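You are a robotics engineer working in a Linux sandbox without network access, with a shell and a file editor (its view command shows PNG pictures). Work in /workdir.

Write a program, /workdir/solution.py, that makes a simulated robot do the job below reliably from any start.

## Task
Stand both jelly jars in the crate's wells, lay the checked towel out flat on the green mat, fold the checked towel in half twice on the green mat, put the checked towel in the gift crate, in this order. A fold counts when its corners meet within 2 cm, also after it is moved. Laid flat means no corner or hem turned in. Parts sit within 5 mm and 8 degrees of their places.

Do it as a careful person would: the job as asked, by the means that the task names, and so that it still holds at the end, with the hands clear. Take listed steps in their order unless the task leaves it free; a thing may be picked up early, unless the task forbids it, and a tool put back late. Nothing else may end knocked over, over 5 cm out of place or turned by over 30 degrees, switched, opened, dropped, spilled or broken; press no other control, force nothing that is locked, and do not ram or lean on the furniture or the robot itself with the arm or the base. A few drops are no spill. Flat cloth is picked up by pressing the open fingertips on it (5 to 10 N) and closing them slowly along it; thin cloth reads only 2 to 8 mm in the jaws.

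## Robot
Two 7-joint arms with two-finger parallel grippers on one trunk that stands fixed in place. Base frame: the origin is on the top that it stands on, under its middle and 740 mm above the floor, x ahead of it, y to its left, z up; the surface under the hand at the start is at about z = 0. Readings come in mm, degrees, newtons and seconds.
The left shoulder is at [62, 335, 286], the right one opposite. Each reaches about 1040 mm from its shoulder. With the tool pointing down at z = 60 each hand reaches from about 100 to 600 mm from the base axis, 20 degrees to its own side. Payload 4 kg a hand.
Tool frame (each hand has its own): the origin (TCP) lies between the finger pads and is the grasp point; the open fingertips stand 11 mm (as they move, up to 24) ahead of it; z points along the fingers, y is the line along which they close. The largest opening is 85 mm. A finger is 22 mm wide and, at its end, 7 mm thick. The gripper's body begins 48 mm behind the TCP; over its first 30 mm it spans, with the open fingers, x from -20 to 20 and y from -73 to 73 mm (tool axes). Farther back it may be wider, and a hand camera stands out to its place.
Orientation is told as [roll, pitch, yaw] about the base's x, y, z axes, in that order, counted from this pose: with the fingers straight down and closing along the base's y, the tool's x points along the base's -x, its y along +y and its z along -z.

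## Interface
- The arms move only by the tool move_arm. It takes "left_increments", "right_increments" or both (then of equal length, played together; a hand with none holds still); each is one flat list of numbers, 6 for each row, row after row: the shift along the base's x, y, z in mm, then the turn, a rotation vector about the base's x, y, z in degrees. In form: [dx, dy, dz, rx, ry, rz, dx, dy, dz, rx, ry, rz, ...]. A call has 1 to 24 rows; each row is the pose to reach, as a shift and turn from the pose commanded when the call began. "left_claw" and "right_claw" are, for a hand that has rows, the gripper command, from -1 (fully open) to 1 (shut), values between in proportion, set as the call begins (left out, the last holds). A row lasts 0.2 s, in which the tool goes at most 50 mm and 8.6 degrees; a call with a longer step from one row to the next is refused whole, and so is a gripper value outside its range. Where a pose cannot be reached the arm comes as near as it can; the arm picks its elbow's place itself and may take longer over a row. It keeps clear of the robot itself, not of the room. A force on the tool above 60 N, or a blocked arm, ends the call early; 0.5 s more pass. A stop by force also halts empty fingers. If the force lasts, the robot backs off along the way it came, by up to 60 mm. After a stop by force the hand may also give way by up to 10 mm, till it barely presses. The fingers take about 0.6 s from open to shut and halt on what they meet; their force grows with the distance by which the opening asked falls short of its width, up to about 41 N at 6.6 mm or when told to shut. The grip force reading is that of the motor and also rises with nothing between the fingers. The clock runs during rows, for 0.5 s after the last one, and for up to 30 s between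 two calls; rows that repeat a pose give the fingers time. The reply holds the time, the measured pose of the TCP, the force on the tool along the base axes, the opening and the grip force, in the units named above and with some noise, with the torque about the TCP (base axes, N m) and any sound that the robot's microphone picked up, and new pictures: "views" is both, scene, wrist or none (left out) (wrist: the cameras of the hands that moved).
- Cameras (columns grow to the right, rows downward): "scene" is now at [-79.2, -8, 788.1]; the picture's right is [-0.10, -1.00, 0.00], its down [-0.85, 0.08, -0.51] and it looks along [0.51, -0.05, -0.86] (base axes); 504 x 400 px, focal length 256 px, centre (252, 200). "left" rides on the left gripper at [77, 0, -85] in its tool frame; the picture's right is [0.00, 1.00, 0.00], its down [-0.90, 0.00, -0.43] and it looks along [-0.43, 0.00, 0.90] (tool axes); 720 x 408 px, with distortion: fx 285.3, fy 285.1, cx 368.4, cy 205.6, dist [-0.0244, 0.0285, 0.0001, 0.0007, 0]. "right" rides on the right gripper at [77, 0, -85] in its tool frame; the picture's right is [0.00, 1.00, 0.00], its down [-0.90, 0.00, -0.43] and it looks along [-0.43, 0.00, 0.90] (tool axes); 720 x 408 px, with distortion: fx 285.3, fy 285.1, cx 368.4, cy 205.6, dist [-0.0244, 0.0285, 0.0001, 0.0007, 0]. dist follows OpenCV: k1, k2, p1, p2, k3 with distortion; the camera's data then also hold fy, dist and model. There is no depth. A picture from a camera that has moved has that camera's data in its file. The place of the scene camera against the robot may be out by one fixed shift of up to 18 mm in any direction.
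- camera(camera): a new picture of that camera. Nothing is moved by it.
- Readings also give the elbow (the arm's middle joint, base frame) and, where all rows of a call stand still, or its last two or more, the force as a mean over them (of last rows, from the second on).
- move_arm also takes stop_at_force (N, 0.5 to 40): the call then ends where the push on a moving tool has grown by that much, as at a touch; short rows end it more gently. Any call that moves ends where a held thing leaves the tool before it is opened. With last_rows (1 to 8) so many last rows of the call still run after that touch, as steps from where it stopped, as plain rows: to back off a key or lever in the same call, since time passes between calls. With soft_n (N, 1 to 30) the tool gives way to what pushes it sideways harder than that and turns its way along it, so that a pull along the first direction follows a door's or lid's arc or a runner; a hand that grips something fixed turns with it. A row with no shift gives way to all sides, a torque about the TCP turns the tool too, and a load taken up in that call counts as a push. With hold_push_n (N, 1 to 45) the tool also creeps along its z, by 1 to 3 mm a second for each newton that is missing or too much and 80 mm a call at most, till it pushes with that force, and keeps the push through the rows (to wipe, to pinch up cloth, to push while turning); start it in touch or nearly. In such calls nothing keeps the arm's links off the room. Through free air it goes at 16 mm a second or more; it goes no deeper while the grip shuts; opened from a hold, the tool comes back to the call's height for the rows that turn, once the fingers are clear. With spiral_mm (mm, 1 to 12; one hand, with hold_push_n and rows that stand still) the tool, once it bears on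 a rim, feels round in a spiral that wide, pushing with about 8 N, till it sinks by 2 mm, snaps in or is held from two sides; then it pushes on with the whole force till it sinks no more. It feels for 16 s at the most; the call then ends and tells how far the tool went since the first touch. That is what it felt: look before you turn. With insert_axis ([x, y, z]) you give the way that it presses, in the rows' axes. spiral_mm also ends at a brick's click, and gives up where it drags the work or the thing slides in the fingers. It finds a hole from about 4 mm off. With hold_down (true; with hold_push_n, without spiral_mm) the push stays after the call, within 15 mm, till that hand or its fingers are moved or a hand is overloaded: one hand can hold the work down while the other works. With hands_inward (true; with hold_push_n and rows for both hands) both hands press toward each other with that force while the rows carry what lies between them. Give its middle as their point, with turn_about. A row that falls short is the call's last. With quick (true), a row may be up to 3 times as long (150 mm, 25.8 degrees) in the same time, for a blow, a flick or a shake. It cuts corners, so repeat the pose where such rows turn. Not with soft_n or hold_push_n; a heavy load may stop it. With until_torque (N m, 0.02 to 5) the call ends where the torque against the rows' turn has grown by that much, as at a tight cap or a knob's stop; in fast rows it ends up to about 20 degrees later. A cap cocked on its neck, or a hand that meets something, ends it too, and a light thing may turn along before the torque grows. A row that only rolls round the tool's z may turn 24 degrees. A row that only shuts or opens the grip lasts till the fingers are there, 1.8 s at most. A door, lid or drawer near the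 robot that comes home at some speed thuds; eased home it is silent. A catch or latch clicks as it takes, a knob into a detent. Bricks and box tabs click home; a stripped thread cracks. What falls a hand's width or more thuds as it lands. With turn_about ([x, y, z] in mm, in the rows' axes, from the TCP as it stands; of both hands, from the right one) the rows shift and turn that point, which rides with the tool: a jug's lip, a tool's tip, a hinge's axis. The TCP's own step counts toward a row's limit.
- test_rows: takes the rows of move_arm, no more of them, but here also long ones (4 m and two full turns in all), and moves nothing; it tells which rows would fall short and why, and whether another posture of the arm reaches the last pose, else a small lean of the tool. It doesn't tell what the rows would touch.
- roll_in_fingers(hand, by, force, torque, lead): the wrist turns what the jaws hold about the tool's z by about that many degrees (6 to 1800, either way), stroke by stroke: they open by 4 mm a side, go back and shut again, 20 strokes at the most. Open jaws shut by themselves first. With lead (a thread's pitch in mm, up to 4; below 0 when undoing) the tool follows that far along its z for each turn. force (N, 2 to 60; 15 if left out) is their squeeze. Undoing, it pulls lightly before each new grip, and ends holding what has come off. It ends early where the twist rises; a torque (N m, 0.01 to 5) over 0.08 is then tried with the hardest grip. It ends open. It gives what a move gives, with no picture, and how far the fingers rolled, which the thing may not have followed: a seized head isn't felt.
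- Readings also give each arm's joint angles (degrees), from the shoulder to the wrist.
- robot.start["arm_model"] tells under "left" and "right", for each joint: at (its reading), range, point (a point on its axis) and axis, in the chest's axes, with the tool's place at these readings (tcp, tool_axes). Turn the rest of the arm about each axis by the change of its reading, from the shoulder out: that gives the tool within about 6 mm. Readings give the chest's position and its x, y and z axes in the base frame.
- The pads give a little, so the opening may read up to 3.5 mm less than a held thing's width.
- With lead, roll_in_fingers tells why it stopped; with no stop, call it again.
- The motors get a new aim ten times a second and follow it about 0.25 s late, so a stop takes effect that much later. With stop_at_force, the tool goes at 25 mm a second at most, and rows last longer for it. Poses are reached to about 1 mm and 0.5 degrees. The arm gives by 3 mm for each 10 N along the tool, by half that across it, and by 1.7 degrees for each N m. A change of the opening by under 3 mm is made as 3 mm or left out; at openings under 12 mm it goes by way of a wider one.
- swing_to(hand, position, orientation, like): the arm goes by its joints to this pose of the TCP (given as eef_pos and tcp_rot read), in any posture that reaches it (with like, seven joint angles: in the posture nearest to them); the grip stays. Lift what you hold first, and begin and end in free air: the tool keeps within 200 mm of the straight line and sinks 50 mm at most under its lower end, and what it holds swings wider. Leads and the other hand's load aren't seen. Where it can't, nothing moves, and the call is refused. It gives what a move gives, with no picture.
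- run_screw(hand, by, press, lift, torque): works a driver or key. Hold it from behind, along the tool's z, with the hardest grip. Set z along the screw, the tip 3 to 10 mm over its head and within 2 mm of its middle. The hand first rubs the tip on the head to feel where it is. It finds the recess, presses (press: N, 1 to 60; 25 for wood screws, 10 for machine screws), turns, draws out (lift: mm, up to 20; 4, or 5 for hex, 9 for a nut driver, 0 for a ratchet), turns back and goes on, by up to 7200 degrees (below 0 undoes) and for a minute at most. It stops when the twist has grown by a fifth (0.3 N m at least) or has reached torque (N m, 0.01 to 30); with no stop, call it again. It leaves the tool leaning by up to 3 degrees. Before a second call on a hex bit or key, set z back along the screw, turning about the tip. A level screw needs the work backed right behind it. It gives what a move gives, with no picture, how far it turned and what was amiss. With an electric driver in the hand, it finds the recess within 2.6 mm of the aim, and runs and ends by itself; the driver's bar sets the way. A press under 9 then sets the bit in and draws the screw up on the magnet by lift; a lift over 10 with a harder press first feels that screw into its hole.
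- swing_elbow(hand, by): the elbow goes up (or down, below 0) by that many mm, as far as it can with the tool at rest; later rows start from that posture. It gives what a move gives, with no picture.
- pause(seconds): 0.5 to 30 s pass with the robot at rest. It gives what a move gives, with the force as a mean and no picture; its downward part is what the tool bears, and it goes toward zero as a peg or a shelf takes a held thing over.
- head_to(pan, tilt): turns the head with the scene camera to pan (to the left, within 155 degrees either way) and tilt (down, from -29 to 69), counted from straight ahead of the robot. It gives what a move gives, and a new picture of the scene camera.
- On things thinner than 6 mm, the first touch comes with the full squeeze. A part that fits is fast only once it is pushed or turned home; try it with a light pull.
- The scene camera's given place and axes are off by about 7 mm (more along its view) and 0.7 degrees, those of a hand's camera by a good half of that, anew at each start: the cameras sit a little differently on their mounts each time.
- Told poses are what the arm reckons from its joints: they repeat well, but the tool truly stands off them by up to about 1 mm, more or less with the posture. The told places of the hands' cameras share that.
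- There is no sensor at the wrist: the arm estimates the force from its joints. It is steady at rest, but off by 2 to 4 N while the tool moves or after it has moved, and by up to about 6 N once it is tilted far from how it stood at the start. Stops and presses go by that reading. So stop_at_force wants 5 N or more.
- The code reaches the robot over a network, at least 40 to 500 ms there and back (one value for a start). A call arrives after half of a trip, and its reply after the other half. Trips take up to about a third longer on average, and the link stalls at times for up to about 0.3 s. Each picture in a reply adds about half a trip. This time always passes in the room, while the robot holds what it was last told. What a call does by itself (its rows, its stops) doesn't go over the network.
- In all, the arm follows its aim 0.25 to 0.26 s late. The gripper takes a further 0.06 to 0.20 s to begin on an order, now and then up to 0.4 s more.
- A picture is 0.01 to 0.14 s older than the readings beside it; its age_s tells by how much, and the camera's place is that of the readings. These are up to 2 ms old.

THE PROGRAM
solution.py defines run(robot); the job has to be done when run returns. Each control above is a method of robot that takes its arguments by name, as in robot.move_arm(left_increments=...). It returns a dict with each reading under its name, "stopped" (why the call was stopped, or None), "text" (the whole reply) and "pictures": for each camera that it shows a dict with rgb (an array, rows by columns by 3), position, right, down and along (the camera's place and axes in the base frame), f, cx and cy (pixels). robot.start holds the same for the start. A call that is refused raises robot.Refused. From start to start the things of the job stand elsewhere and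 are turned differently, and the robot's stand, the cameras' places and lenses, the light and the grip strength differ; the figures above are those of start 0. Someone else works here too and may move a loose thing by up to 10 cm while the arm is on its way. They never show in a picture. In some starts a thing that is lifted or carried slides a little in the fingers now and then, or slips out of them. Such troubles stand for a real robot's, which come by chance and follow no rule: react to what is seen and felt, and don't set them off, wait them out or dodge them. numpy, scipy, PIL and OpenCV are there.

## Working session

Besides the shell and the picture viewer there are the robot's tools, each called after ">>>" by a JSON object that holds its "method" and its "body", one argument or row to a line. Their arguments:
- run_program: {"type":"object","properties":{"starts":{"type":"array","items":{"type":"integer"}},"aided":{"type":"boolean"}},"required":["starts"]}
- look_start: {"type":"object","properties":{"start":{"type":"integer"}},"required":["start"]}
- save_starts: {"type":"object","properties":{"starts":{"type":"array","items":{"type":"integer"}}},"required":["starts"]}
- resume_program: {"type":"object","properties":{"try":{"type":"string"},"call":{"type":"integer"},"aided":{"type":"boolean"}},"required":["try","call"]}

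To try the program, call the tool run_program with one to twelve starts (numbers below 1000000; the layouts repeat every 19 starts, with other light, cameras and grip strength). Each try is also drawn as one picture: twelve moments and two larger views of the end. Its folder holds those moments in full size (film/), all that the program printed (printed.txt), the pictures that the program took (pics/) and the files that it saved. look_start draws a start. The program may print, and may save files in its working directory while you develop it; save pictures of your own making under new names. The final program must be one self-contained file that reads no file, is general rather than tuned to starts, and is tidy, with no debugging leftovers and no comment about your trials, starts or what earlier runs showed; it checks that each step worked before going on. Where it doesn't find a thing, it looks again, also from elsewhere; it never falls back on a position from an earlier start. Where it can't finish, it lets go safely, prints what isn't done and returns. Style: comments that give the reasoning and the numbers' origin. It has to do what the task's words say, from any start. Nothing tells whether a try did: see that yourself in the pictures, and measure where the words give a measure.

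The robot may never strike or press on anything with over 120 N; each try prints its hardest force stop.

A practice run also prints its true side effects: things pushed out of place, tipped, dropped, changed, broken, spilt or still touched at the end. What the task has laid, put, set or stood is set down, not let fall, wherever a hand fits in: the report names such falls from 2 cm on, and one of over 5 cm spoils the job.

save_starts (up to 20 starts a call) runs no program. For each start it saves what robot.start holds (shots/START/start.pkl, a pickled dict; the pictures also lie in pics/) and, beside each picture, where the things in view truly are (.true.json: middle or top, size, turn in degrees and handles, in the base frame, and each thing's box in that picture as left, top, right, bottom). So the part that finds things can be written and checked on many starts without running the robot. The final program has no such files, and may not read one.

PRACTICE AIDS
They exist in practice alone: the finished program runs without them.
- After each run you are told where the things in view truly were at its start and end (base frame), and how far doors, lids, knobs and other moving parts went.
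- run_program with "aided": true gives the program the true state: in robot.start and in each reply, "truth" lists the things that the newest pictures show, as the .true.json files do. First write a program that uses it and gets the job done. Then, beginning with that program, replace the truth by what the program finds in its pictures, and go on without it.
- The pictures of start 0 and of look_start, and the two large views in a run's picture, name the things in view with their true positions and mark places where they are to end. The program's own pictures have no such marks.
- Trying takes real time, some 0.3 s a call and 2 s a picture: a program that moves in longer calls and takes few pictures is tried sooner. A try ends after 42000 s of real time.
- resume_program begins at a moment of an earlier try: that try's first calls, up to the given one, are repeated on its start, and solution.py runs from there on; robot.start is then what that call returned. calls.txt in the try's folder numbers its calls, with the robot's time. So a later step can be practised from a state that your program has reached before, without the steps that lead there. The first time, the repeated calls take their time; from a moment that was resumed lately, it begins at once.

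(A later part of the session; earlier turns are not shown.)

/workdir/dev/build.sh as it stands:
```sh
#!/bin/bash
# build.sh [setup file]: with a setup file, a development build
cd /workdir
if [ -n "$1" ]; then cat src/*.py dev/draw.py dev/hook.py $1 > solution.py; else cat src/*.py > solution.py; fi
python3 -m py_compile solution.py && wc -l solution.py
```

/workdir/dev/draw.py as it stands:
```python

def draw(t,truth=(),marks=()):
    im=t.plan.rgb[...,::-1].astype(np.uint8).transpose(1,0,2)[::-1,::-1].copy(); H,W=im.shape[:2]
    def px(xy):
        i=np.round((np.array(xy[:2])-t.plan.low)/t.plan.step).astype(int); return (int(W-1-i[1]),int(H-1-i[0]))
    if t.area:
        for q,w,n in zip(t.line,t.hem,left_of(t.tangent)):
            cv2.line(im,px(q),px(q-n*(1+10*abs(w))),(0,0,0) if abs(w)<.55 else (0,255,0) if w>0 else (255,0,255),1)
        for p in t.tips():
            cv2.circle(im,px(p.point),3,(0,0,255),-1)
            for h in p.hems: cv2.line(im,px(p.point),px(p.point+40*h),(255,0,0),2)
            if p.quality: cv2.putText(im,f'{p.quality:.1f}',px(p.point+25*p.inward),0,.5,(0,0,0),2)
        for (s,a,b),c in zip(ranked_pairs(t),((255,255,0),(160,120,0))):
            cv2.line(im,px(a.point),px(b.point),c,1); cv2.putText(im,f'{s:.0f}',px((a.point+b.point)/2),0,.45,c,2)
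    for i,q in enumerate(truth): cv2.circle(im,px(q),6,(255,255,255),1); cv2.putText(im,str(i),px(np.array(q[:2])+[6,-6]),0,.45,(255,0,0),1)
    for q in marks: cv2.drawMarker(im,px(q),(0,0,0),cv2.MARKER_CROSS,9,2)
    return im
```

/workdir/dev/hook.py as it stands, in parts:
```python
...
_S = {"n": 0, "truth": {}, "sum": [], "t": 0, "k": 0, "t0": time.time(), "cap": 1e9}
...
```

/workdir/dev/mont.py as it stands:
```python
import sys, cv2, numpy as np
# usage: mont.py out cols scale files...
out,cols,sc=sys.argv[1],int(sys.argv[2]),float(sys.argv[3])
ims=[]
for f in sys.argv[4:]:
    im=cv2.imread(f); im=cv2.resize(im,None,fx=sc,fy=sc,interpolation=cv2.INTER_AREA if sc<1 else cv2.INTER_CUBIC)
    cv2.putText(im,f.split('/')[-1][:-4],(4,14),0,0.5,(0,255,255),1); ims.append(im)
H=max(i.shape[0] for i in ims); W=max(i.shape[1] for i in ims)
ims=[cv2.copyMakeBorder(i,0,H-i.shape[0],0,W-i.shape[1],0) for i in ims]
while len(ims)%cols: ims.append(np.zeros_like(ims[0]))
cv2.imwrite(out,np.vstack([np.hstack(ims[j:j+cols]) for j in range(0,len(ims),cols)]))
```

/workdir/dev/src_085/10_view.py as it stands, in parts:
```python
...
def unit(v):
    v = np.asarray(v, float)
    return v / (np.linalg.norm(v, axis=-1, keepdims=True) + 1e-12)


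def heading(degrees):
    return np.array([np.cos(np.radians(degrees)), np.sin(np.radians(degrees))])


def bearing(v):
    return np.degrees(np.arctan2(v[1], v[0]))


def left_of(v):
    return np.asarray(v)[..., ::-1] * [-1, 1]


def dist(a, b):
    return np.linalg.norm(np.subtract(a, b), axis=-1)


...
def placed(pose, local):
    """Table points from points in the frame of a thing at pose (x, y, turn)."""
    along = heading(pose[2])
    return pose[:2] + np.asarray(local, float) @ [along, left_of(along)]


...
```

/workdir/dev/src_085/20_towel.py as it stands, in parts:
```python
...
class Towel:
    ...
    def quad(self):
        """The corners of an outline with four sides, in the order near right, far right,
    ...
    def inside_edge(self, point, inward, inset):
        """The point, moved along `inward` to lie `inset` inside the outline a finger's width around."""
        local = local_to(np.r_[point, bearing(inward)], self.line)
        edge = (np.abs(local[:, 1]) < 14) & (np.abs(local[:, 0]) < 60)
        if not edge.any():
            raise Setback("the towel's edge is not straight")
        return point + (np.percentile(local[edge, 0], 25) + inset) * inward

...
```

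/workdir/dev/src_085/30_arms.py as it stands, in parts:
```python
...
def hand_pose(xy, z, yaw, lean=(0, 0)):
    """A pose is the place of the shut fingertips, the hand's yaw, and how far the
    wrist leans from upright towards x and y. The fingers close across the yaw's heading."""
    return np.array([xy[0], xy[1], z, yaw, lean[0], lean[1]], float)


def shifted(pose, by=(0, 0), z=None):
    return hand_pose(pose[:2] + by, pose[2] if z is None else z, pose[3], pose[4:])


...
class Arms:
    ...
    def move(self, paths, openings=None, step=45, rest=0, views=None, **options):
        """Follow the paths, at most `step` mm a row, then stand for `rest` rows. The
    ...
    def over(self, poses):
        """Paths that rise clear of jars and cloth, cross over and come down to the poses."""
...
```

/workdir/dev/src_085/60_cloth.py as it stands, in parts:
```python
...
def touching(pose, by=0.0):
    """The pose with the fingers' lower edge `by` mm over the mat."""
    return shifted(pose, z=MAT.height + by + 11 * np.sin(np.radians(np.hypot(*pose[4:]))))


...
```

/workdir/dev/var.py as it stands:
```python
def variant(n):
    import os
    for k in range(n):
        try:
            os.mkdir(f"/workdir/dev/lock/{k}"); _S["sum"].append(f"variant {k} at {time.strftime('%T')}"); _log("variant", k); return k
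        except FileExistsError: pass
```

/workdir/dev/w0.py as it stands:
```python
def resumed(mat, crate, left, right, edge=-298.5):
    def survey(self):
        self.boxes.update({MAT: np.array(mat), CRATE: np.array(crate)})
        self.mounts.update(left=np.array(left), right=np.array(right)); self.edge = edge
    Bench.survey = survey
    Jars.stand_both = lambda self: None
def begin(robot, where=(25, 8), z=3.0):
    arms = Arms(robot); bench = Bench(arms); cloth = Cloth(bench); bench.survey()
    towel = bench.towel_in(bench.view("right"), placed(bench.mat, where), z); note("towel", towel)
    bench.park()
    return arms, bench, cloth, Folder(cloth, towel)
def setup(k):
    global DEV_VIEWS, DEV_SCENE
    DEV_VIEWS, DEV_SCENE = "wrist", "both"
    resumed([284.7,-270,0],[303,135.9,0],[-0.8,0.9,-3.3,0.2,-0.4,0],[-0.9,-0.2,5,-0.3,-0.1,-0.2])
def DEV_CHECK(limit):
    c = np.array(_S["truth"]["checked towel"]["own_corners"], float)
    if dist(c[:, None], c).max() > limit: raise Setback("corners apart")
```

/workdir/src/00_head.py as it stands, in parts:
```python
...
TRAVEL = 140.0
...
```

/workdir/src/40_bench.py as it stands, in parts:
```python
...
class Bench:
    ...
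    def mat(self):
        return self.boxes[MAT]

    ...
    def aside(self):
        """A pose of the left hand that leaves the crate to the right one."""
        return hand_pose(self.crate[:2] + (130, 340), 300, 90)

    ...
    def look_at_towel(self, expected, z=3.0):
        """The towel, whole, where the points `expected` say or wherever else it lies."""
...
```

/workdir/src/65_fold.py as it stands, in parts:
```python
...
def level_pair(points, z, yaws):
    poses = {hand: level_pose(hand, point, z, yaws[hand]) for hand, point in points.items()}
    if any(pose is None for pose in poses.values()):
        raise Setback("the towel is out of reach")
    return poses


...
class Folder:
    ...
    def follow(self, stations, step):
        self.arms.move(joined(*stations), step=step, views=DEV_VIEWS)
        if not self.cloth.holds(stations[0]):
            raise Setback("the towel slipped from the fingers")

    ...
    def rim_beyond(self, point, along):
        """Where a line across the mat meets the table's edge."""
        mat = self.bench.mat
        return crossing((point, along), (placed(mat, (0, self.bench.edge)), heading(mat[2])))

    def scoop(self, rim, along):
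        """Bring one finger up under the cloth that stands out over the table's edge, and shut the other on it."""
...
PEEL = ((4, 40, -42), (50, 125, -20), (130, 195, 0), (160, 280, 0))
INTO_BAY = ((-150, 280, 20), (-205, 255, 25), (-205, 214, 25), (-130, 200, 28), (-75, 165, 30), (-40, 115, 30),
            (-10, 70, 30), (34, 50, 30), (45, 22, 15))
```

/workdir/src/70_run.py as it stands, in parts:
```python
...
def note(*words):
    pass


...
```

```bash
cd /workdir; grep -n "class EdgeGrip" -A32 dev/src_085/*.py | cut -d- -f3- ; grep -n "def straddle" -A60 dev/src_085/65_fold.py | cut -d- -f2-; cat dev/stows.py; ls runs | tail -30; cat runs/087_start248/log.txt | tail -42 | cut -c1-330
```

```text
dev/src_085/65_fold.py:48:class EdgeGrip:
    """The fingers astride an edge of the folded towel. A pinch from above takes the top
    layer alone; a finger that comes along the mat from outside pushes up all layers."""

    def __init__(self, held, inward, opening, thickness):
        self.held, self.inward, self.opening, self.thickness = held, inward, opening, thickness

    def pose(self, closed, z=0):
        """The pose with the fingers closed by this share. The inner finger stays where it is,
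        on the cloth, and the hand tilts to keep the outer one lower by the cloth's thickness."""
        width = self.opening * (1 - closed)
        tilt = min(np.degrees(self.thickness / (width + 7)), 8)
        return hand_pose(self.held[:2] - width / 2 * self.inward, z, self.held[3], self.held[4:] - tilt * self.inward)


class Folder:
    """Folds the flat towel to a strip, then to a square, and lays that in the crate."""

    def __init__(self, cloth, towel):
        self.cloth, self.bench, self.arms = cloth, cloth.bench, cloth.arms
        self.towel = towel
        self.strip = np.array([STRIP[0] - 15, self.bench.edge - V["overhang"] + TOWEL_LONG / 2])
        # The near right corner ends on top of the square.
        self.first_stripes = towel.first_stripes(0)

    def check_reach(self, poses, *stations):
        if not self.arms.can_follow(joined(self.arms.over(poses), *stations)):
            raise Setback("the arms cannot follow the fold")

    def follow(self, stations, step):
        self.arms.move(joined(*stations), step=step, views=DEV_VIEWS)
        if not self.cloth.holds(stations[0]):
            raise Setback("the towel slipped from the fingers")
132:    def straddle(self, grips, give=0):
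        """Close the fingers round an edge and lift it a little, outward by `give`."""
        arms = self.arms
        arms.move(arms.over({hand: grip.pose(0, 70) for hand, grip in grips.items()}),
                  {hand: grip.opening for hand, grip in grips.items()})
        arms.move({hand: [touching(grip.pose(0), 6)] for hand, grip in grips.items()}, step=35)
        arms.press(grips, EDGE_PRESS)
        for closed in (0.22, 0.45, 0.7, 1):
            if closed == 1 and V["loose"]:
                arms.move({hand: [grip.pose(0.74, arms.pose(hand)[2] + V["loose"])] for hand, grip in grips.items()}, {hand: grip.opening * 0.26 for hand, grip in grips.items()}, step=6, views=DEV_VIEWS)
                arms.move({hand: [shifted(grip.pose(0.8), z=arms.pose(hand)[2])] for hand, grip in grips.items()}, dict.fromkeys(grips, 0), rest=3, views=DEV_VIEWS)
                break
            arms.move({hand: [grip.pose(closed, arms.pose(hand)[2])] for hand, grip in grips.items()},
                      {hand: grip.opening * (1 - closed) for hand, grip in grips.items()},
                      rest=1 + 2 * (closed == 1), hold_push_n=EDGE_PRESS, views=DEV_VIEWS if closed == 1 else None)
        self.follow([{hand: shifted(arms.pose(hand), -give * grip.inward, 27) for hand, grip in grips.items()}], 15)

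    def feel_edge(self):
        """Touch the table's side with the fingertip that is later to rise close by it."""
        arms, bench = self.arms, self.bench
        inward = heading(bench.mat[2] + 90)
        rim = placed(bench.mat, (self.strip[0], bench.edge))
        above, outside, touch, inside = (scoop_pose(rim - out * inward, z, inward, SCOOP_OPENING)
                                         for out, z in ((25, 20), (10, -7), (0, -7), (-12, -7)))
        arms.move(arms.over({"right": above}), {"right": SCOOP_OPENING})
        arms.move({"right": [outside]}, step=15)
        if arms.move({"right": [inside]}, step=2, stop_at_force=6):
            raise Setback("the table's edge is not where it was seen")
        arms.move({"right": []}, rest=1)
        note("felt edge", bench.edge, (arms.pose("right") - touch)[:2] @ inward)
        bench.edge += (arms.pose("right") - touch)[:2] @ inward
        arms.move({"right": [outside, above]})
        self.strip[1] = bench.edge - V["overhang"] + TOWEL_LONG / 2

    def fold_across(self):
        """The right hand takes the overhanging end by its faces and turns that half over like a page."""
        arms, mat, strip = self.arms, self.bench.mat, self.towel
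        near_right, far_right, far_left, near_left = strip.quad()
        end = (far_left + near_left) / 2
        along = unit(end - (near_right + far_right) / 2)
        back = left_of(along)
        rim = crossing((end, along), (placed(mat, (0, self.bench.edge)), heading(mat[2])))
        # The drooping end does not show its length, but the checks on the table do.
        _, depths = strip.stripes(rim - 56 * back, np.array([along, back]))
        overhang = (self.first_stripes[0] - depths[0] - 8) % PERIOD + 8
        note("overhang", overhang, TOWEL_LONG - dist(rim, end), "rim", rim, "end", end)
        scoop = [scoop_pose(rim - out * along, z, along, SCOOP_OPENING) for out, z in SCOOP]
        start, height = rim - SCOOP[-1][0] * along, SCOOP[-1][1]
        bite = overhang - SCOOP[-1][0]
        end = end - (bite + V["end by"]) * along - V["end out"] * back
        middle, half, yaw = (start + end) / 2, (end - start) / 2, scoop[0][3]
        page = [hand_pose(middle + part * half, 15 + up * np.linalg.norm(half), yaw, lean * along)
                for part, up, lean in PAGE_TURN]
        self.check_reach({"right": scoop[0]}, {"right": scoop + page})
        arms.move(arms.over({"left": self.bench.aside(), "right": scoop[0]}), {"right": SCOOP_OPENING})
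        arms.move({"right": scoop[1:3]}, step=12, rest=1, views=DEV_VIEWS)
        arms.move({"right": scoop[3:]}, step=6, rest=1, views=DEV_VIEWS)
        # The fingers act sooner than the arm, so only small steps keep the lower one in its place.
        for opening in np.linspace(SCOOP_OPENING, 0, 6)[1:]:
            arms.move({"right": [scoop_pose(start, height, along, opening)]}, {"right": opening},
                      rest=1 + 2 * (opening == 0), views=DEV_VIEWS if opening == 0 else None)
import sys,re,numpy as np
# layers B0 T1 T2 B3; each row: B0's place, then the others relative to it
for run in sys.argv[1:]:
    L=open(f'/workdir/runs/{run}/log.txt').read().split('\n'); order=None; on=False; print(run)
    for l in L:
        m=re.match(r'(\d+) (\S+) t ',l)
        if m:
            p=re.search(r' r:\[(.*?)\]',l); w=re.findall(r' w(\S+)',l); name=m[2]
            last=f"{m[1]} {name.split('.')[-1][:8]:8s} {np.array(p[1].split(),float)[:3].round().astype(int).tolist() if p else ''} w{w[-1] if w else ''}".replace(', ',',')
        if re.match('NOTE (nipped|apart)|PRINT',l) and on: print('   ',l[:100])
        o=re.search(r'top (\S+) own (.*?\]\])',l)
        if not o: continue
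        c=np.array(eval(o[2]),float)
        if l.startswith('TOWEL'):
            a=float(l.split()[3])
            if a>.96: d=c[:,:2]-c[:,:2].mean(0); order=np.argsort(np.arctan2(d[:,1],d[:,0]))[::-1]
            on=order is not None and .22<a<.28 and np.linalg.norm(c[:,None]-c,axis=-1).max()<60
            if order is None and len(sys.argv)>1 and .22<a<.28 and 'start7' in run: order=np.arange(4); on=True
        if not on: continue
        c=c[order].astype(int); D=np.linalg.norm(c[:,None]-c,axis=-1)
        print(f"  {'look' if l.startswith('TOWEL') else last:38s}",str(c[0].tolist()).replace(' ',''),str((c[1:]-c[0]).tolist()).replace(' ',''),f'max{D.max():.0f} top{float(o[1]):.0f}')
080_start7
081_start7
082_start7
083_start7
084_start7
085_start7
086_start228
086_start229
086_start230
086_start231
086_start232
086_start235
086_start236
086_start238
086_start239
086_start241
086_start242
086_start243
087_start247
087_start248
087_start251
087_start252
087_start253
087_start255
087_start256
087_start258
087_start259
087_start261
087_start263
087_start264
143 fold_across t 357.0   r:[ 374.9 -238.9  146.7 -179.5   -0.1   16.7] F[-0.7, -1.0, -0.5] w2.8  q[  7  22 -30  28 -53]
       open 0.26 top 166.0 own [[431, -196, 154], [434, -212, 151], [438, -105, 3], [442, -109, 4]] d03 174 d12 183 d01 17 d23 6 dmax 183
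144 fold_across t 359.9   r:[ 375.2 -130.9   14.8 -179.    -0.7   37.7] F[-0.6, -2.7, 0.0] w2.8  q[ 39  55 -21  38 -80]
       open 0.26 top 30.0 own [[443, -104, 15], [441, -112, 17], [439, -105, 3], [443, -109, 4]] d03 12 d12 16 d01 8 d23 6 dmax 16
145 fold_across t 361.2 {'right_claw': 0.44}  r:[ 375.2 -140.4   21.7 -179.7   -0.2   37.7] F[0.1, -0.5, -1.4] w23.7  q[ 38  54 -21  38 -80]
146 fold_across t 362.6   r:[ 374.7 -107.3   22.2 -179.7   -0.1   38.3] F[-1.1, -1.9, -1.5] w23.7  q[ 40  56 -22  37 -80]
       open 0.27 top 18.0 own [[444, -104, 5], [444, -111, 9], [439, -105, 3], [443, -109, 3]] d03 5 d12 10 d01 8 d23 6 dmax 10
147 fold_across t 364.1   r:[ 375.  -108.1  140.4 -179.2   -0.6   38. ] F[0.8, -0.7, -0.8] w23.7  q[ 39  45 -24  33 -73]
148 test every row is in reach
149 look.try_move t 367.9 {'right_claw': -1.0, 'left_claw': -1.0}  l:[420.1 198.9 260.8  89.8  -0.   -0.2] F[-1.4, -0.1, -0.2] w85.3  q[-16  17 -47  13  55] r:[ 261.6 -216.9  211.1 -179.9  -20.2    0.1] F[1.8, -2.2, -0.2] w85.3  q[ 20 -18 -21   9 -47]
150 park.swing t 375.3 {'hand': 'right', 'position': [420.0, -380.75768471933316, 283.0], 'orientation': [0.0, 0.0, -89.99999999999999], 'like': [-45, 25, -50, 90, 22, 75, 55]} 
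TOWEL 150 area 0.24 open 0.27 top 18.0 own [[444, -104, 5], [444, -111, 9], [439, -105, 3], [443, -109, 3]] d03 5 d12 10 d01 8 d23 6 dmax 10
NOTE apart 10.29821666463568
NOTE quad [[301.0, -321.0], [450.0, -319.0], [443.0, -101.0], [295.0, -106.0]] sides [148.6 218.2 148.  214.7] lacking [2.6 1.7 4.8 3.8] area 0.974
151 look.try_move t 379.5 {'left_claw': -1.0, 'right_claw': -1.0}  l:[398.6 245.7 298.3 180.1 -12.1   0.3] F[0.3, -0.8, 0.0] w85.3  q[-16  -2 -31   1 -15] r:[ 420.1 -381.1  260.2  -89.9   -0.     0.1] F[0.9, -1.1, 0.0] w85.3  q[-59  21 -69  21  75]
152 park.swing t 384.1 {'hand': 'left', 'position': [420.0, 199.24231528066684, 283.0], 'orientation': [0.0, 0.0, 89.99999999999999], 'like': [-10, 25, -45, 90, 18, 75, 55]} 
153 stow.stow t 387.1   l:[431.  526.3 299.8  90.   -0.1   0.1] F[-0.9, -1.9, -1.4] w85.3  q[-54  19 -37  11 106]
154 test every row is in reach
155 stow.nip t 392.2 {'right_claw': 0.18}  r:[ 375.9 -307.9   69.6 -179.6   -0.2   -5.5] F[0.0, -2.4, -2.6] w35.1  q[-29  27 -36  20 -20]
156 stow.nip t 393.2   r:[ 375.  -308.2   10.6 -179.1    0.2   -5.7] F[0.0, -1.7, -1.1] w35.1  q[-21  35 -25  27 -25]
157 nip.press t 395.0 {'hold_push_n': 6}  r:[ 375.1 -308.1    3.8 -179.1    0.1   -5.3] F[-2.5, -1.0, 7.0] w35.6 [-0.1, -0.44] q[-19  36 -23  28 -26]
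158 stow.nip t 396.0 {'hold_push_n': 6, 'right_claw': 0.59}  r:[ 376.2 -301.5    4.8 -179.6   -0.1   -7.6] F[0.5, -7.7, 5.9] w17.6 [0.21, 0.07] q[-22  36 -26  27 -25]
159 stow.nip t 397.4 {'hold_push_n': 6, 'right_claw': 1.0}  r:[ 378.  -286.3    9.9 -179.2   -0.2   -8.8] F[2.7, 3.9, 11.5] w2.8 [0.13, -0.28] q[-22  36 -28  26 -25]
       open 0.24 top 37.0 own [[444, -98, 5], [444, -106, 9], [439, -101, 3], [443, -104, 4]] d03 6 d12 9 d01 9 d23 5 dmax 9
NOTE nipped 2.8
160 stow.stow t 398.7   r:[ 373.5 -288.4   21.8 -179.3    0.5   -8.4] F[0.2, -1.9, -2.1] w2.8  q[-24  35 -30  24 -24]
       open 0.24 top 47.0 own [[444, -98, 5], [444, -108, 9], [439, -101, 3], [443, -104, 4]] d03 6 d12 10 d01 11 d23 5 dmax 11
161 stow.stow t 403.8   r:[ 373.7 -130.6  295.  -179.4   -0.    -0. ] F[2.7, -3.0, -2.2] w2.8  q[  0  12 -40   8 -40]
       open 0.06 top 314.0 own [[407, -116, 83], [431, -119, 111], [419, -158, 85], [419, -149, 85]] d03 35 d12 48 d01 37 d23 9 dmax 48
162 stow.stow t 409.9   r:[ 95.4 186.6 214.3 -90.1  25.   -0.2] F[2.7, -1.9, -1.3] w2.8  q[ 42  50 -62  18  -6]
       open 0.08 top 231.0 own [[62, 235, 7], [68, 248, 34], [104, 226, 3], [97, 230, 4]] d03 35 d12 52 d01 31 d23 8 dmax 52
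163 stow.stow t 414.2   r:[291.6 185.9  69.8 -90.   30.1  -0.1] F[0.4, -0.8, -1.6] w2.8  q[ 34  71 -55  24  17]
       open 0.21 top 86.0 own [[133, 234, 51], [149, 252, 40], [136, 220, 24], [134, 253, 43]] d03 21 d12 38 d01 26 d23 38 dmax 38
164 stow.stow t 417.0   r:[346.2 186.4  21.6 -90.2  15.3   0.1] F[0.5, -2.4, -0.6] w2.8  q[ 35  69 -50  34  14]
       open 0.25 top 40.0 own [[141, 236, 9], [168, 254, 14], [148, 252, 6], [147, 254, 8]] d03 19 d12 22 d01 33 d23 3 dmax 33
165 stow.stow t 418.4 {'right_claw': 0.29}  r:[353.6 186.   21.5 -90.2  15.3   0.1] F[2.2, -2.1, -1.2] w30.0  q[ 35  69 -50  34  15]
166 stow.stow t 420.0   r:[353.7 186.  139.9 -90.2  15.3   0.1] F[1.1, -3.1, -3.3] w30.0  q[ 36  62 -53  30  16]
       open 0.26 top 32.0 own [[141, 236, 9], [167, 254, 14], [148, 252, 6], [147, 254, 8]] d03 19 d12 21 d01 32 d23 3 dmax 32
167 look.try_move t 422.9 {'right_claw': -1.0}  r:[267.4 190.2 171.4 -89.8  -0.4 -19.9] F[2.8, -1.5, -1.5] w85.3  q[ 29  39 -55  38  -6]
168 look.try_move t 427.4 {'right_claw': -1.0}  r:[342.3 185.9 172.9  -0.3  20.1  -0. ] F[0.9, -2.2, -0.7] w85.3  q[ 34  67 -73  43 101]
169 swing.try_move t 429.7   l:[424.  322.6 274.9  90.   -0.   -0.2] F[-0.7, 0.5, 0.5] w85.3  q[-36  13 -46  10  77]
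170 park.swing t 434.6 {'hand': 'right', 'position': [420.0, -380.75768471933316, 283.0], 'orientation': [0.0, 0.0, -89.99999999999999], 'like': [-45, 25, -50, 90, 22, 75, 55]} 
```

```bash
cd /workdir; python3 dev/stows.py 087_start248 087_start251 087_start253 087_start255 087_start256 087_start258 | cut -c1-150
```

```text
087_start248
  look                                   [439,-105,3] [[4,-4,0],[5,1,2],[5,-6,6]] max10 top18
    NOTE apart 10.29821666463568
  159 nip      [378,-286,10] w2.8        [439,-101,3] [[4,-3,1],[5,3,2],[5,-5,6]] max9 top37
    NOTE nipped 2.8
  160 stow     [374,-288,22] w2.8        [439,-101,3] [[4,-3,1],[5,3,2],[5,-7,6]] max11 top47
  161 stow     [374,-131,295] w2.8       [419,-158,85] [[0,9,0],[-12,42,-2],[12,39,26]] max48 top314
  162 stow     [95,187,214] w2.8         [104,226,3] [[-7,4,1],[-42,9,4],[-36,22,31]] max52 top231
  163 stow     [292,186,70] w2.8         [136,220,24] [[-2,33,19],[-3,14,27],[13,32,16]] max38 top86
  164 stow     [346,186,22] w2.8         [148,252,6] [[-1,2,2],[-7,-16,3],[20,2,8]] max33 top40
  166 stow     [354,186,140] w30.0       [148,252,6] [[-1,2,2],[-7,-16,3],[19,2,8]] max32 top32
087_start251
  look                                   [444,-157,3] [[1,0,1],[3,1,7],[2,-4,8]] max9 top18
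    NOTE apart 8.581230389223204
  214 nip      [376,-344,6] w3.7         [444,-156,3] [[2,1,1],[3,3,6],[5,-13,6]] max16 top22
    NOTE nipped 3.7
  215 stow     [374,-572,10] w2.3        [429,-353,4] [[2,-1,2],[-11,-11,5],[-2,-34,5]] max34 top27
  216 stow     [377,-587,12] w36.3       [429,-354,4] [[2,-1,1],[-11,-11,5],[-2,-34,5]] max34 top23
  218 scoop    [375,-547,-13] w66.5      [429,-354,4] [[2,-1,1],[-11,-11,5],[-2,-34,5]] max34 top23
  219 scoop    [376,-547,26] w66.5       [429,-354,4] [[2,-1,1],[-11,-11,5],[-2,-34,5]] max34 top23
  224 scoop    [376,-570,8] w3.7         [429,-355,4] [[2,-1,2],[-11,-11,5],[0,-36,5]] max36 top26
  225 stow     [376,-411,278] w2.8       [416,-419,63] [[8,1,-4],[-13,8,-1],[9,15,34]] max42 top297
  227 stow     [97,136,213] w2.8         [100,177,5] [[-7,9,-4],[-17,-14,-4],[-24,12,32]] max45 top231
  228 stow     [293,135,70] w2.8         [136,184,36] [[1,4,6],[5,-21,10],[14,13,-26]] max50 top86
  229 stow     [346,135,23] w2.8         [142,185,8] [[0,5,1],[1,-20,6],[37,13,0]] max49 top41
  231 stow     [355,136,140] w29.9       [145,186,8] [[-1,4,1],[0,-20,7],[37,13,0]] max50 top27
087_start253
  look                                   [442,-102,5] [[5,-6,1],[-2,0,6],[2,-13,5]] max14 top18
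    NOTE apart 12.040588161736709
  173 nip      [382,-292,9] w6.1         [442,-99,3] [[6,-5,2],[-1,1,7],[3,-12,7]] max14 top30
    NOTE nipped 6.1
  174 stow     [382,-520,12] w4.0        [438,-311,3] [[6,-5,3],[-5,-1,7],[4,-30,7]] max31 top36
  175 stow     [380,-537,9] w35.9        [438,-313,3] [[6,-6,3],[-5,-1,7],[4,-31,7]] max32 top23
  177 scoop    [382,-496,-13] w65.9      [438,-313,3] [[6,-6,3],[-5,-1,7],[4,-31,7]] max32 top23
  178 scoop    [382,-497,26] w65.9       [438,-313,3] [[6,-6,3],[-5,-1,7],[4,-31,7]] max32 top29
  183 scoop    [381,-520,5] w4.4         [438,-313,3] [[6,-6,3],[-7,-2,7],[5,-36,7]] max37 top29
  184 stow     [382,-360,279] w3.6       [442,-378,72] [[2,9,0],[-17,28,-6],[-2,35,32]] max47 top302
  186 stow     [99,186,214] w3.6         [116,230,4] [[-6,8,1],[-35,1,-2],[-28,16,38]] max50 top235
  187 stow     [293,186,70] w3.6         [136,253,21] [[0,2,3],[5,-15,14],[24,3,-8]] max34 top90
  188 stow     [348,186,22] w4.0         [155,252,7] [[-1,2,2],[-4,-15,8],[33,3,6]] max41 top45
  190 stow     [356,185,140] w30.0       [155,252,7] [[-1,2,2],[-4,-15,8],[33,3,6]] max41 top32
087_start255
  look                                   [446,-206,3] [[-2,0,2],[5,1,7],[-3,0,9]] max9 top22
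    NOTE apart 8.17129630483857
  178 nip      [381,-394,6] w6.0         [446,-207,3] [[-2,0,2],[5,1,6],[-3,2,8]] max9 top28
    NOTE nipped 6.0
  179 stow     [380,-621,10] w5.5        [449,-428,3] [[-2,0,2],[6,-2,7],[-1,-2,8]] max10 top30
  180 stow     [381,-636,12] w36.5       [449,-429,3] [[-2,0,2],[6,-2,7],[-2,-2,8]] max10 top20
  182 scoop    [382,-596,-14] w66.5      [449,-429,3] [[-2,0,2],[6,-2,7],[-2,-2,8]] max10 top20
  183 scoop    [381,-596,26] w66.5       [449,-429,3] [[-2,0,2],[6,-2,7],[-2,-2,8]] max10 top21
  188 scoop    [382,-620,6] w6.5         [448,-431,3] [[-1,0,2],[7,-3,8],[-1,-3,9]] max11 top21
  189 stow     [380,-459,278] w4.3       [437,-454,84] [[2,2,0],[11,13,4],[7,14,6]] max17 top303
  191 stow     [98,85,214] w4.3          [82,141,19] [[-2,1,0],[-17,9,5],[-16,8,11]] max21 top236
  192 stow     [293,86,70] w4.3          [146,157,6] [[-3,-5,1],[0,6,5],[3,2,9]] max12 top90
  193 stow     [348,86,23] w4.3          [167,153,6] [[-3,-4,1],[0,7,5],[3,3,10]] max13 top46
  195 stow     [356,86,141] w30.5        [170,152,6] [[-3,-4,1],[0,7,5],[3,3,10]] max13 top21
087_start256
  look                                   [443,-108,4] [[4,-2,0],[5,4,2],[2,-3,4]] max8 top19
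    NOTE apart 6.86107940841203
  222 nip      [378,-297,6] w5.5         [443,-109,4] [[3,-2,1],[4,3,2],[-1,-11,4]] max15 top32
    NOTE nipped 5.5
  223 stow     [376,-296,25] w4.1        [443,-109,4] [[3,-2,1],[4,3,2],[0,-15,4]] max19 top46
  224 stow     [377,-135,295] w4.1       [441,-152,98] [[-4,6,-7],[-19,22,-10],[-38,29,5]] max48 top311
  225 stow     [98,184,214] w4.1         [110,251,15] [[-2,-2,-5],[-20,-8,-5],[-25,-26,7]] max37 top229
  226 stow     [293,185,70] w4.1         [145,266,8] [[-6,-5,0],[-4,-4,2],[6,-24,5]] max25 top86
  227 stow     [347,184,22] w4.1         [161,262,8] [[-5,-4,0],[-4,-4,2],[8,-24,5]] max26 top45
  229 stow     [355,184,141] w29.9       [161,262,8] [[-5,-4,0],[-4,-4,2],[8,-24,5]] max26 top42
087_start258
  look                                   [396,-156,3] [[3,-5,1],[0,2,1],[-1,-4,6]] max8 top19
    NOTE apart 7.847486033709037
  218 nip      [332,-341,7] w3.6         [396,-156,3] [[3,-4,1],[0,3,1],[-1,-6,6]] max10 top34
    NOTE nipped 3.6
  219 stow     [329,-342,24] w3.2        [396,-156,3] [[3,-4,1],[0,2,1],[-1,-6,7]] max10 top47
  220 stow     [328,-184,295] w3.2       [365,-200,83] [[4,10,3],[0,25,2],[16,30,27]] max43 top315
  221 stow     [46,136,213] w3.2         [63,162,1] [[-9,10,4],[-30,16,4],[-31,28,31]] max52 top231
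  222 stow     [242,136,71] w3.2         [86,190,25] [[2,0,8],[1,-12,15],[7,3,-4]] max25 top89
  223 stow     [296,136,22] w3.2         [93,188,6] [[0,1,4],[-2,-11,3],[22,4,8]] max29 top41
  225 stow     [304,136,140] w30.4       [93,188,6] [[0,1,4],[-2,-11,3],[22,4,8]] max29 top32
```

```bash
cd /workdir; grep -h "NOTE survey\|felt edge" runs/087_start248/log.txt runs/087_start256/log.txt runs/087_start258/log.txt runs/087_start255/log.txt| cut -c1-400; sed -n 145,153p runs/087_start248/calls.txt | cut -c1-200; grep -n "TOWEL" runs/087_start25[3568]/log.txt | grep "area 0.2[3-6]" | cut -c1-120; cat dev/res.sh dev/show.sh dev/short.sh
```

```text
NOTE survey [np.float64(190.0), np.float64(110.0)] [ 283.6 -220.8    0.1] [301.4 186.    0. ] {'left': array([-2.4, -2.3,  0.5, -0.1, -0.2, -0.1]), 'right': array([-0.5,  1.2, -3.3, -0.1,  0.1,  0.2])} -299.4157901028768
NOTE felt edge -299.4157901028768 0.972343796169755
NOTE survey [np.float64(160.0), np.float64(99.0)] [ 283.4 -221.3   -0.1] [302.3 184.4  -0.2] {'left': array([-0.1,  1.3,  6.3,  0.1,  0.1, -0.3]), 'right': array([ 1. ,  0. , -5.6, -0. ,  0.1,  0.2])} -297.4274351335299
NOTE felt edge -297.4274351335299 -0.23297936735167382
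NOTE survey [np.float64(168.0), np.float64(87.0)] [ 234.4 -270.4    0.2] [251.6 135.4   0.1] {'left': array([-4. , -2.9,  5.5,  0.4, -0.6, -0.4]), 'right': array([ 2.5,  1.3, -2.9, -0.5, -0.2,  0.1])} -297.9558198289375
NOTE felt edge -297.9558198289375 -1.2187128584013205
NOTE survey [np.float64(178.0), np.float64(105.0)] [ 285.  -320.3    0.1] [303.   85.5   0. ] {'left': array([-1.6,  5. , -5.2,  0.8, -0.2,  0.1]), 'right': array([ 6.4,  1.5, -1.3,  0.1,  0.2, -0. ])} -298.9254026698713
NOTE felt edge -298.9254026698713 0.6254442246480707
145 361.2 s move_arm
146 362.6 s move_arm
147 364.1 s move_arm
148 364.2 s test_rows
149 367.9 s move_arm
150 375.3 s swing_to
151 379.5 s move_arm
152 384.1 s swing_to
153 387.1 s move_arm
runs/087_start253/log.txt:210:TOWEL 162 area 0.24 open 0.26 top 18.0 own [[440, -102, 11], [444, -115, 10], [442, -102, 
runs/087_start255/log.txt:218:TOWEL 169 area 0.25 open 0.27 top 22.0 own [[444, -206, 5], [446, -206, 3], [443, -206, 12
runs/087_start256/log.txt:38:TOWEL 36 area 0.23 open 0.23 top 75.0 own [[637, -416, 14], [543, -401, 1], [441, -173, 3],
runs/087_start256/log.txt:277:TOWEL 212 area 0.25 open 0.27 top 19.0 own [[448, -104, 6], [445, -111, 8], [443, -108, 4]
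runs/087_start258/log.txt:38:TOWEL 36 area 0.23 open 0.23 top 61.0 own [[663, -339, 12], [572, -373, 1], [395, -270, 3],
runs/087_start258/log.txt:269:TOWEL 209 area 0.24 open 0.26 top 19.0 own [[396, -154, 4], [395, -160, 9], [396, -156, 3]
#!/bin/bash
cd /workdir; dev/show.sh | grep -v -E "^[0-9]+ [a-zA-Z_.]*(look|park)" | cut -c1-170 | sed -E 's/ d03.*dmax/ max/; s/^ open [0-9.]+ top ([0-9]+)\.0 own/    top \1/; s/ t [0-9.]+ / /'; r=$(ls runs | tail -1); python3 dev/mont.py view/m.png 3 0.6 $(ls runs/$r/p*_${1:-right}.png | tail -${2:-9})
#!/bin/bash
cd /workdir; date; r=${1:-$(ls runs | tail -1)}; echo $r
sed -E 's/ q\[[^]]*\]//g; s/\{[^}]*\}//; s/ +/ /g; s/\[ /[/g; s/, /,/g' runs/$r/log.txt | grep -v -E "^ File|^ [~^ ]+$|test every|park.swing" | awk '!(/^ open/ && $0==last){print} /^ open/{last=$0}' | cut -c1-220
#!/bin/bash
# short.sh run...: truth lines and grip widths only
cd /workdir; for r in "$@"; do echo "== $r"; awk '/ r:\[/{match($0,/ r:\[[^]]*\]/); p=substr($0,RSTART,RLENGTH); n=split($0,a," w"); w=a[n]; sub(/ .*/,"",w); last=$1" "$2 p " w" w} /^ +open/{print last " |" $0} /TOWEL|PRINT|NOTE|Setback/{print}' runs/$r/log.txt | sed -E 's/ +/ /g; s/\[ /[/g; s/, /,/g; s/ d03.*dmax/ max/; s/open [0-9.]+ //' | cut -c1-190; done
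```

```bash
cd /workdir; cat > dev/w9lib.py <<'EOF'
SURVEYS = {248: ([283.6,-220.8,0.1],[301.4,186,0],[-2.4,-2.3,0.5,-0.1,-0.2,-0.1],[-0.5,1.2,-3.3,-0.1,0.1,0.2],-298.4),
           256: ([283.4,-221.3,-0.1],[302.3,184.4,-0.2],[-0.1,1.3,6.3,0.1,0.1,-0.3],[1,0,-5.6,0,0.1,0.2],-297.7),
           258: ([234.4,-270.4,0.2],[251.6,135.4,0.1],[-4,-2.9,5.5,0.4,-0.6,-0.4],[2.5,1.3,-2.9,-0.5,-0.2,0.1],-299.2),
           255: ([285,-320.3,0.1],[303,85.5,0],[-1.6,5,-5.2,0.8,-0.2,0.1],[6.4,1.5,-1.3,0.1,0.2,0],-298.3)}
def which(robot): return 0
def spread_now():
    c = np.array(_S["truth"]["checked towel"]["own_corners"], float); return dist(c[:, None], c).max()
def astride(pose, inward, opening, z, thick=4):
    tilt = min(np.degrees(thick / (opening + 7)), 8)
    return hand_pose(pose[:2] - opening / 2 * inward, z, pose[3], pose[4:] - tilt * inward)
def straddle(arms, bench, folder, bite, press, steps=(0.22, 0.45, 0.7, 1)):
    square = folder.towel
    near, far, _, _ = square.quad()
    inward = left_of(unit(far - near)); apex = square.inside_edge((near + far) / 2, inward, 0)
    note("apex", apex, "bite", bite, "press", press)
    pose = level_pair({"right": apex + bite * inward}, 0, {"right": bearing(inward) - 270})["right"]
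    wide = bite + 6
    arms.move(arms.over({"left": bench.aside(), "right": astride(pose, inward, wide, 70)}), {"right": wide})
    arms.move({"right": [touching(astride(pose, inward, wide, 0), 8)]}, step=35)
    arms.press(["right"], press)
    for closed in steps:
        arms.move({"right": [astride(pose, inward, wide * (1 - closed), arms.pose("right")[2])]}, {"right": wide * (1 - closed)},
                  rest=1 + 2 * (closed == 1), hold_push_n=press, views="wrist" if closed == 1 else None)
    return pose, apex, inward
def lay_back(arms, bench, folder, rim, along):
    yaw = arms.pose("right")[3]
    up = [hand_pose(rim + on * along, z, yaw, lean * along) for on, z, lean in PEEL]
    end = rim + 215 * along
    down = [hand_pose(end + (45 - x) * along, z - 3, yaw, -lean * along) for x, z, lean in INTO_BAY[1:]]
    folder.follow([{"right": up + down[:2]}], 25)
    folder.follow([{"right": down[2:]}], 16)
    arms.move({"right": [shifted(arms.pose("right"), -8 * along)]}, {"right": 30}, rest=2)
    arms.move({"right": [shifted(arms.pose("right"), z=TRAVEL)]}, step=25)
    frame = np.array([95, 0]) + np.array([105, 140]) * [(-1, -1), (-1, 1), (1, -1), (1, 1)]
    folder.towel = bench.look_at_towel(placed(bench.mat, frame), 10.0); note("towel", folder.towel)
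EOF
cat > dev/w9.py <<'EOF'
def setup(k):
    global DEV_VIEWS, DEV_SCENE
    DEV_VIEWS, DEV_SCENE = "wrist", None
    resumed(*SURVEYS[248])
def stow3(arms, bench, folder, bite, press, over=28):
    pose, apex, inward = straddle(arms, bench, folder, bite, press)
    along = heading(bench.mat[2] + 90)
    rim = folder.rim_beyond(apex, along)
    end = hand_pose(rim + (bite - over) * along, 12, bearing(along) - 270)
    folder.follow([{"right": [shifted(arms.pose("right"), z=12), end]}], 16)
    for opening in (25, bite + 6):
        arms.move({"right": [astride(end, along, opening, 12 if opening < 30 else 14)]}, {"right": opening}, rest=1, views="wrist")
    arms.move({"right": [shifted(arms.pose("right"), z=90)]}, step=25, views="wrist")
    folder.scoop(rim, along)
    lay_back(arms, bench, folder, rim, along)
def _run(robot):
    arms, bench, cloth, folder = begin(robot, (95, 0), 10.0)
    for bite, press in ((56, 9), (70, 10), (44, 9)):
        stow3(arms, bench, folder, bite, press)
        if spread_now() > 25: break
EOF
dev/build.sh "dev/var.py dev/w0.py dev/w9lib.py dev/w9.py"
```

```text
1886 solution.py
```

>>> {"method": "resume_program", "body": {
  "try": "087_start248",
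  "call": 149,
  "aided": true
}}

```text
start 248: the program ran to its end; ended at 418 s after 22 calls; force stops 0; side effects: none; picture: runs/088_start248/film.png
truly, at the start (base frame, mm): cactus jelly jar middle [537.0, 324.0, 41.0], turned -132.0 degrees; cactus jelly jar middle [447.0, 370.0, 41.0], turned 177.0 degrees; checked towel middle [593.0, -257.0, 26.0], its own corners [[711.0, -332.0, 23.0], [637.0, -345.0, 1.0], [519.0, -190.0, 2.0], [674.0, -308.0, 37.0]], 19% lying open; green mat top [285.0, -220.0, 2.0], turned 90.0 degrees; gift crate top [269.0, 185.0, 5.0], turned 90.0 degrees; gift crate middle [303.0, 185.0, 20.0], turned 90.0 degrees
truly, at the end (base frame, mm): cactus jelly jar middle [438.0, 118.0, 46.0], turned -131.0 degrees; cactus jelly jar middle [438.0, 252.0, 46.0], turned 172.0 degrees; checked towel middle [376.0, -401.0, 6.0], its own corners [[436.0, -303.0, 7.0], [440.0, -322.0, 11.0], [436.0, -279.0, 3.0], [440.0, -282.0, 4.0]], 27% lying open; green mat top [285.0, -220.0, 2.0], turned 90.0 degrees; gift crate top [269.0, 185.0, 5.0], turned 90.0 degrees; press lid middle [348.0, 565.0, 21.0], turned 90.0 degrees; gift crate middle [303.0, 185.0, 20.0], turned 90.0 degrees; press lever middle [190.0, 530.0, 25.0], turned 180.0 degrees; press base middle [310.0, 780.0, 14.0], turned 90.0 degrees
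0.24 | in stow3
    lay_back(arms, bench, folder, rim, along)
    ~~~~~~~~^^^^^^^^^^^^^^^^^^^^^^^^^^^^^^^^^
  File "solution.py", line 1861, in lay_back
    folder.follow([{"right": up + down[:2]}], 25)
    ~~~~~~~~~~~~~^^^^^^^^^^^^^^^^^^^^^^^^^^^^^^^^
  File "solution.py", line 1505, in follow
    raise Setback("the towel slipped from the fingers")
<run_path>.Setback: the towel slipped from the fingers
 | sim 418s wall 308s
```

```bash
cd /workdir; dev/res.sh right 12
```

```text
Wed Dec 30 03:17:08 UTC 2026
088_start248
TOWEL 0 area 0.24 open 0.27 top 18.0 own [[444,-104,5],[444,-111,9],[439,-105,3],[443,-109,3]] max 10
NOTE apex [375.5 -320.7] bite 56 press 9
2 stow3.straddle l:[431.6 525.9 299.6 90.1 -0. 0.1] F[-0.6,-0.6,0.8] w85.3 r:[376.2 -296.7 70.3 -179.6 -0.3 -3.3] F[1.6,-0.9,-0.4] w62.4 
3 stow3.straddle r:[375.7 -294.9 11.3 -180.1 0.2 -3.4] F[2.1,-1.0,-0.1] w62.4 
4 straddle.press r:[376. -295.1 -1.7 -180.1 -0. -3. ] F[-0.5,-2.8,11.1] w64.0 [0.02,0.1]
5 stow3.straddle r:[376.3 -292.7 1.6 -180.1 -0.1 -3.5] F[0.5,-11.6,14.8] w49.6 [-0.16,-0.01]
6 stow3.straddle r:[376. -282.4 4.4 -180.3 -0. -5.8] F[3.0,-9.1,9.3] w32.3 [-0.15,-0.07]
7 stow3.straddle r:[374.7 -273.2 5. -179.8 0.1 -8.3] F[2.0,-8.2,9.4] w18.3 [-0.08,0.09]
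8 stow3.straddle r:[374.8 -262.6 5.1 -180. -0.1 -8.4] F[-1.8,-4.9,8.3] w13.2 [0.16,-0.18]
    top 29 [[440,-81,5],[442,-100,10],[436,-84,3],[440,-87,4]] max 20
9 stow3 r:[375.9 -489.6 9.1 -179.8 0.3 -0.3] F[1.0,-0.9,-0.2] w12.5 
    top 30 [[437,-300,7],[440,-320,11],[436,-278,3],[440,-282,4]] max 43
10 stow3 r:[375.4 -503. 11.5 -179.7 -0.1 -6.9] F[2.7,-0.6,-1.8] w25.6 
    top 26 [[436,-302,7],[440,-322,10],[436,-279,3],[440,-282,4]] max 44
11 stow3 r:[375.1 -522.1 14.3 -180.2 -0.2 -3.8] F[0.9,-1.8,-2.0] w62.4 
    top 26 [[436,-303,7],[440,-322,11],[436,-279,3],[440,-282,4]] max 44
12 stow3 r:[375. -522.4 89.8 -180.2 -0.1 -3.3] F[0.9,-1.4,-2.2] w62.4 
13 stow3.scoop r:[376.3 -539.2 32.2 -179.7 0. -52.5] F[2.0,-1.1,-1.1] w66.4 
14 stow3.scoop r:[375.2 -496.2 -13. -179.8 0.1 -51.9] F[1.3,-2.2,0.1] w66.8 
    top 30 [[436,-303,7],[440,-322,11],[436,-279,3],[440,-282,4]] max 44
15 stow3.scoop r:[376.7 -496.6 25.1 -180. 0.3 -51.8] F[-0.2,-1.8,-3.9] w66.4 
    top 27 [[436,-303,7],[440,-322,11],[436,-279,3],[440,-282,4]] max 44
16 stow3.scoop r:[375. -502.5 22.2 -179.7 0. -51.8] F[2.3,-0.4,-2.4] w52.4 
17 stow3.scoop r:[376.1 -507.8 18.5 -179.9 0.3 -52.4] F[-0.3,-2.7,-2.8] w39.6 
18 stow3.scoop r:[375.8 -513.4 14.5 -180.2 -0.4 -51.8] F[1.7,-1.0,-1.0] w26.5 
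19 stow3.scoop r:[375.7 -517.1 9.5 -179.9 0.4 -51.9] F[0.4,-1.7,-1.8] w13.6 
20 stow3.scoop r:[376. -521.1 3.8 -179.8 -0.1 -52.3] F[1.5,-2.1,-1.6] w0.0 
NOTE scooped 0.0
21 stow3.lay_back r:[374.5 -147.8 260.4 -179.9 0.2 -17. ] F[1.5,-3.5,-0.1] w0.0 
22 stow3.lay_back r:[374.2 -54.3 210.6 -179.8 0.3 -24.8] F[2.5,-2.3,-1.7] w0.0 
Traceback (most recent call last):
<run_path>.Setback: the towel slipped from the fingers
```

View /workdir/view/m.png

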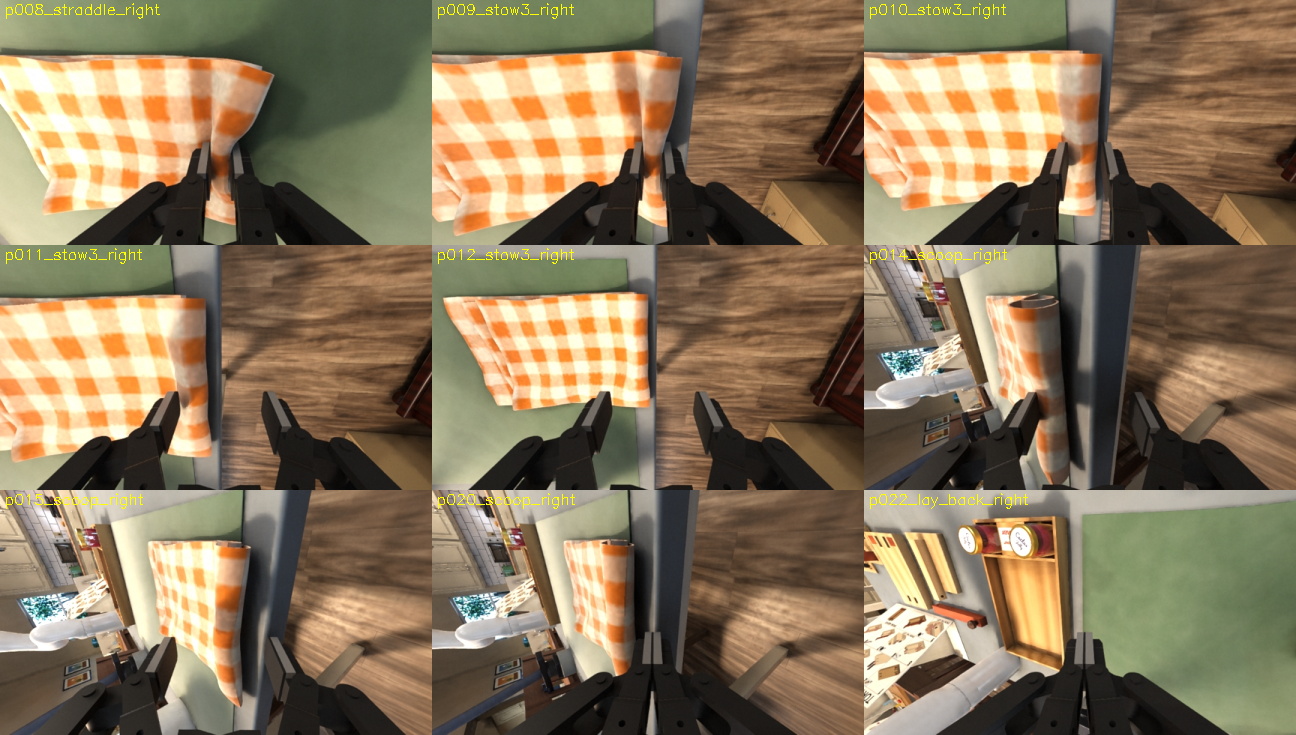

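```bash
cd /workdir; cat > dev/w9.py <<'EOF'
def setup(k):
    global DEV_VIEWS, DEV_SCENE
    DEV_VIEWS, DEV_SCENE = "wrist", None
    resumed(*SURVEYS[248])
def stow4(arms, bench, folder, opening=70, lean=0, over=26):
    square = folder.towel
    near, far, far_left, near_left = square.quad()
    along = heading(bench.mat[2] + 90)
    hem, apex = (far_left + near_left) / 2, (near + far) / 2
    rim = folder.rim_beyond(apex, along)
    start = hand_pose(hem + 24 * along, 0, bearing(along) - 180, lean * along)
    end = shifted(start, rim - over * along - apex - 13 * along)
    arms.move(arms.over({"left": bench.aside(), "right": shifted(start, z=50)}), {"right": opening})
    arms.move({"right": [shifted(start, z=2)]}, step=25)
    arms.press(["right"], 4)
    z = arms.pose("right")[2]
    for part in (0.12, 0.25, 0.5, 0.75, 1):
        arms.move({"right": [shifted(start + part * (end - start), z=z)]}, step=8, views="wrist")
    arms.move({"right": [shifted(end, 15 * along, z + 3), shifted(end, 15 * along, 100)]}, step=25, views="wrist")
    folder.scoop(rim, along)
    lay_back(arms, bench, folder, rim, along)
def _run(robot):
    arms, bench, cloth, folder = begin(robot, (95, 0), 10.0)
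    stow4(arms, bench, folder)
EOF
dev/build.sh "dev/var.py dev/w0.py dev/w9lib.py dev/w9.py"
```

```text
1890 solution.py
```

>>> {"method": "resume_program", "body": {
  "try": "087_start248",
  "call": 149,
  "aided": true
}}

```text
start 248: the program ran to its end; ended at 418 s after 20 calls; force stops 0; side effects: none; picture: runs/089_start248/film.png
truly, at the start (base frame, mm): cactus jelly jar middle [537.0, 324.0, 41.0], turned -132.0 degrees; cactus jelly jar middle [447.0, 370.0, 41.0], turned 177.0 degrees; checked towel middle [593.0, -257.0, 26.0], its own corners [[711.0, -332.0, 23.0], [637.0, -345.0, 1.0], [519.0, -190.0, 2.0], [674.0, -308.0, 37.0]], 19% lying open; green mat top [285.0, -220.0, 2.0], turned 90.0 degrees; gift crate top [269.0, 185.0, 5.0], turned 90.0 degrees; gift crate middle [303.0, 185.0, 20.0], turned 90.0 degrees
truly, at the end (base frame, mm): cactus jelly jar middle [438.0, 118.0, 46.0], turned -131.0 degrees; cactus jelly jar middle [438.0, 252.0, 46.0], turned 172.0 degrees; checked towel middle [384.0, -377.0, 11.0], its own corners [[442.0, -314.0, 16.0], [441.0, -316.0, 34.0], [436.0, -317.0, 3.0], [440.0, -314.0, 13.0]], 17% lying open; green mat top [285.0, -220.0, 2.0], turned 90.0 degrees; gift crate top [269.0, 185.0, 5.0], turned 90.0 degrees; press lid middle [348.0, 565.0, 21.0], turned 90.0 degrees; gift crate middle [303.0, 185.0, 20.0], turned 90.0 degrees; press lever middle [190.0, 530.0, 25.0], turned 180.0 degrees; press base middle [310.0, 780.0, 14.0], turned 90.0 degrees
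0.24 | in stow4
    lay_back(arms, bench, folder, rim, along)
    ~~~~~~~~^^^^^^^^^^^^^^^^^^^^^^^^^^^^^^^^^
  File "solution.py", line 1861, in lay_back
    folder.follow([{"right": up + down[:2]}], 25)
    ~~~~~~~~~~~~~^^^^^^^^^^^^^^^^^^^^^^^^^^^^^^^^
  File "solution.py", line 1505, in follow
    raise Setback("the towel slipped from the fingers")
<run_path>.Setback: the towel slipped from the fingers
 | sim 418s wall 230s
```

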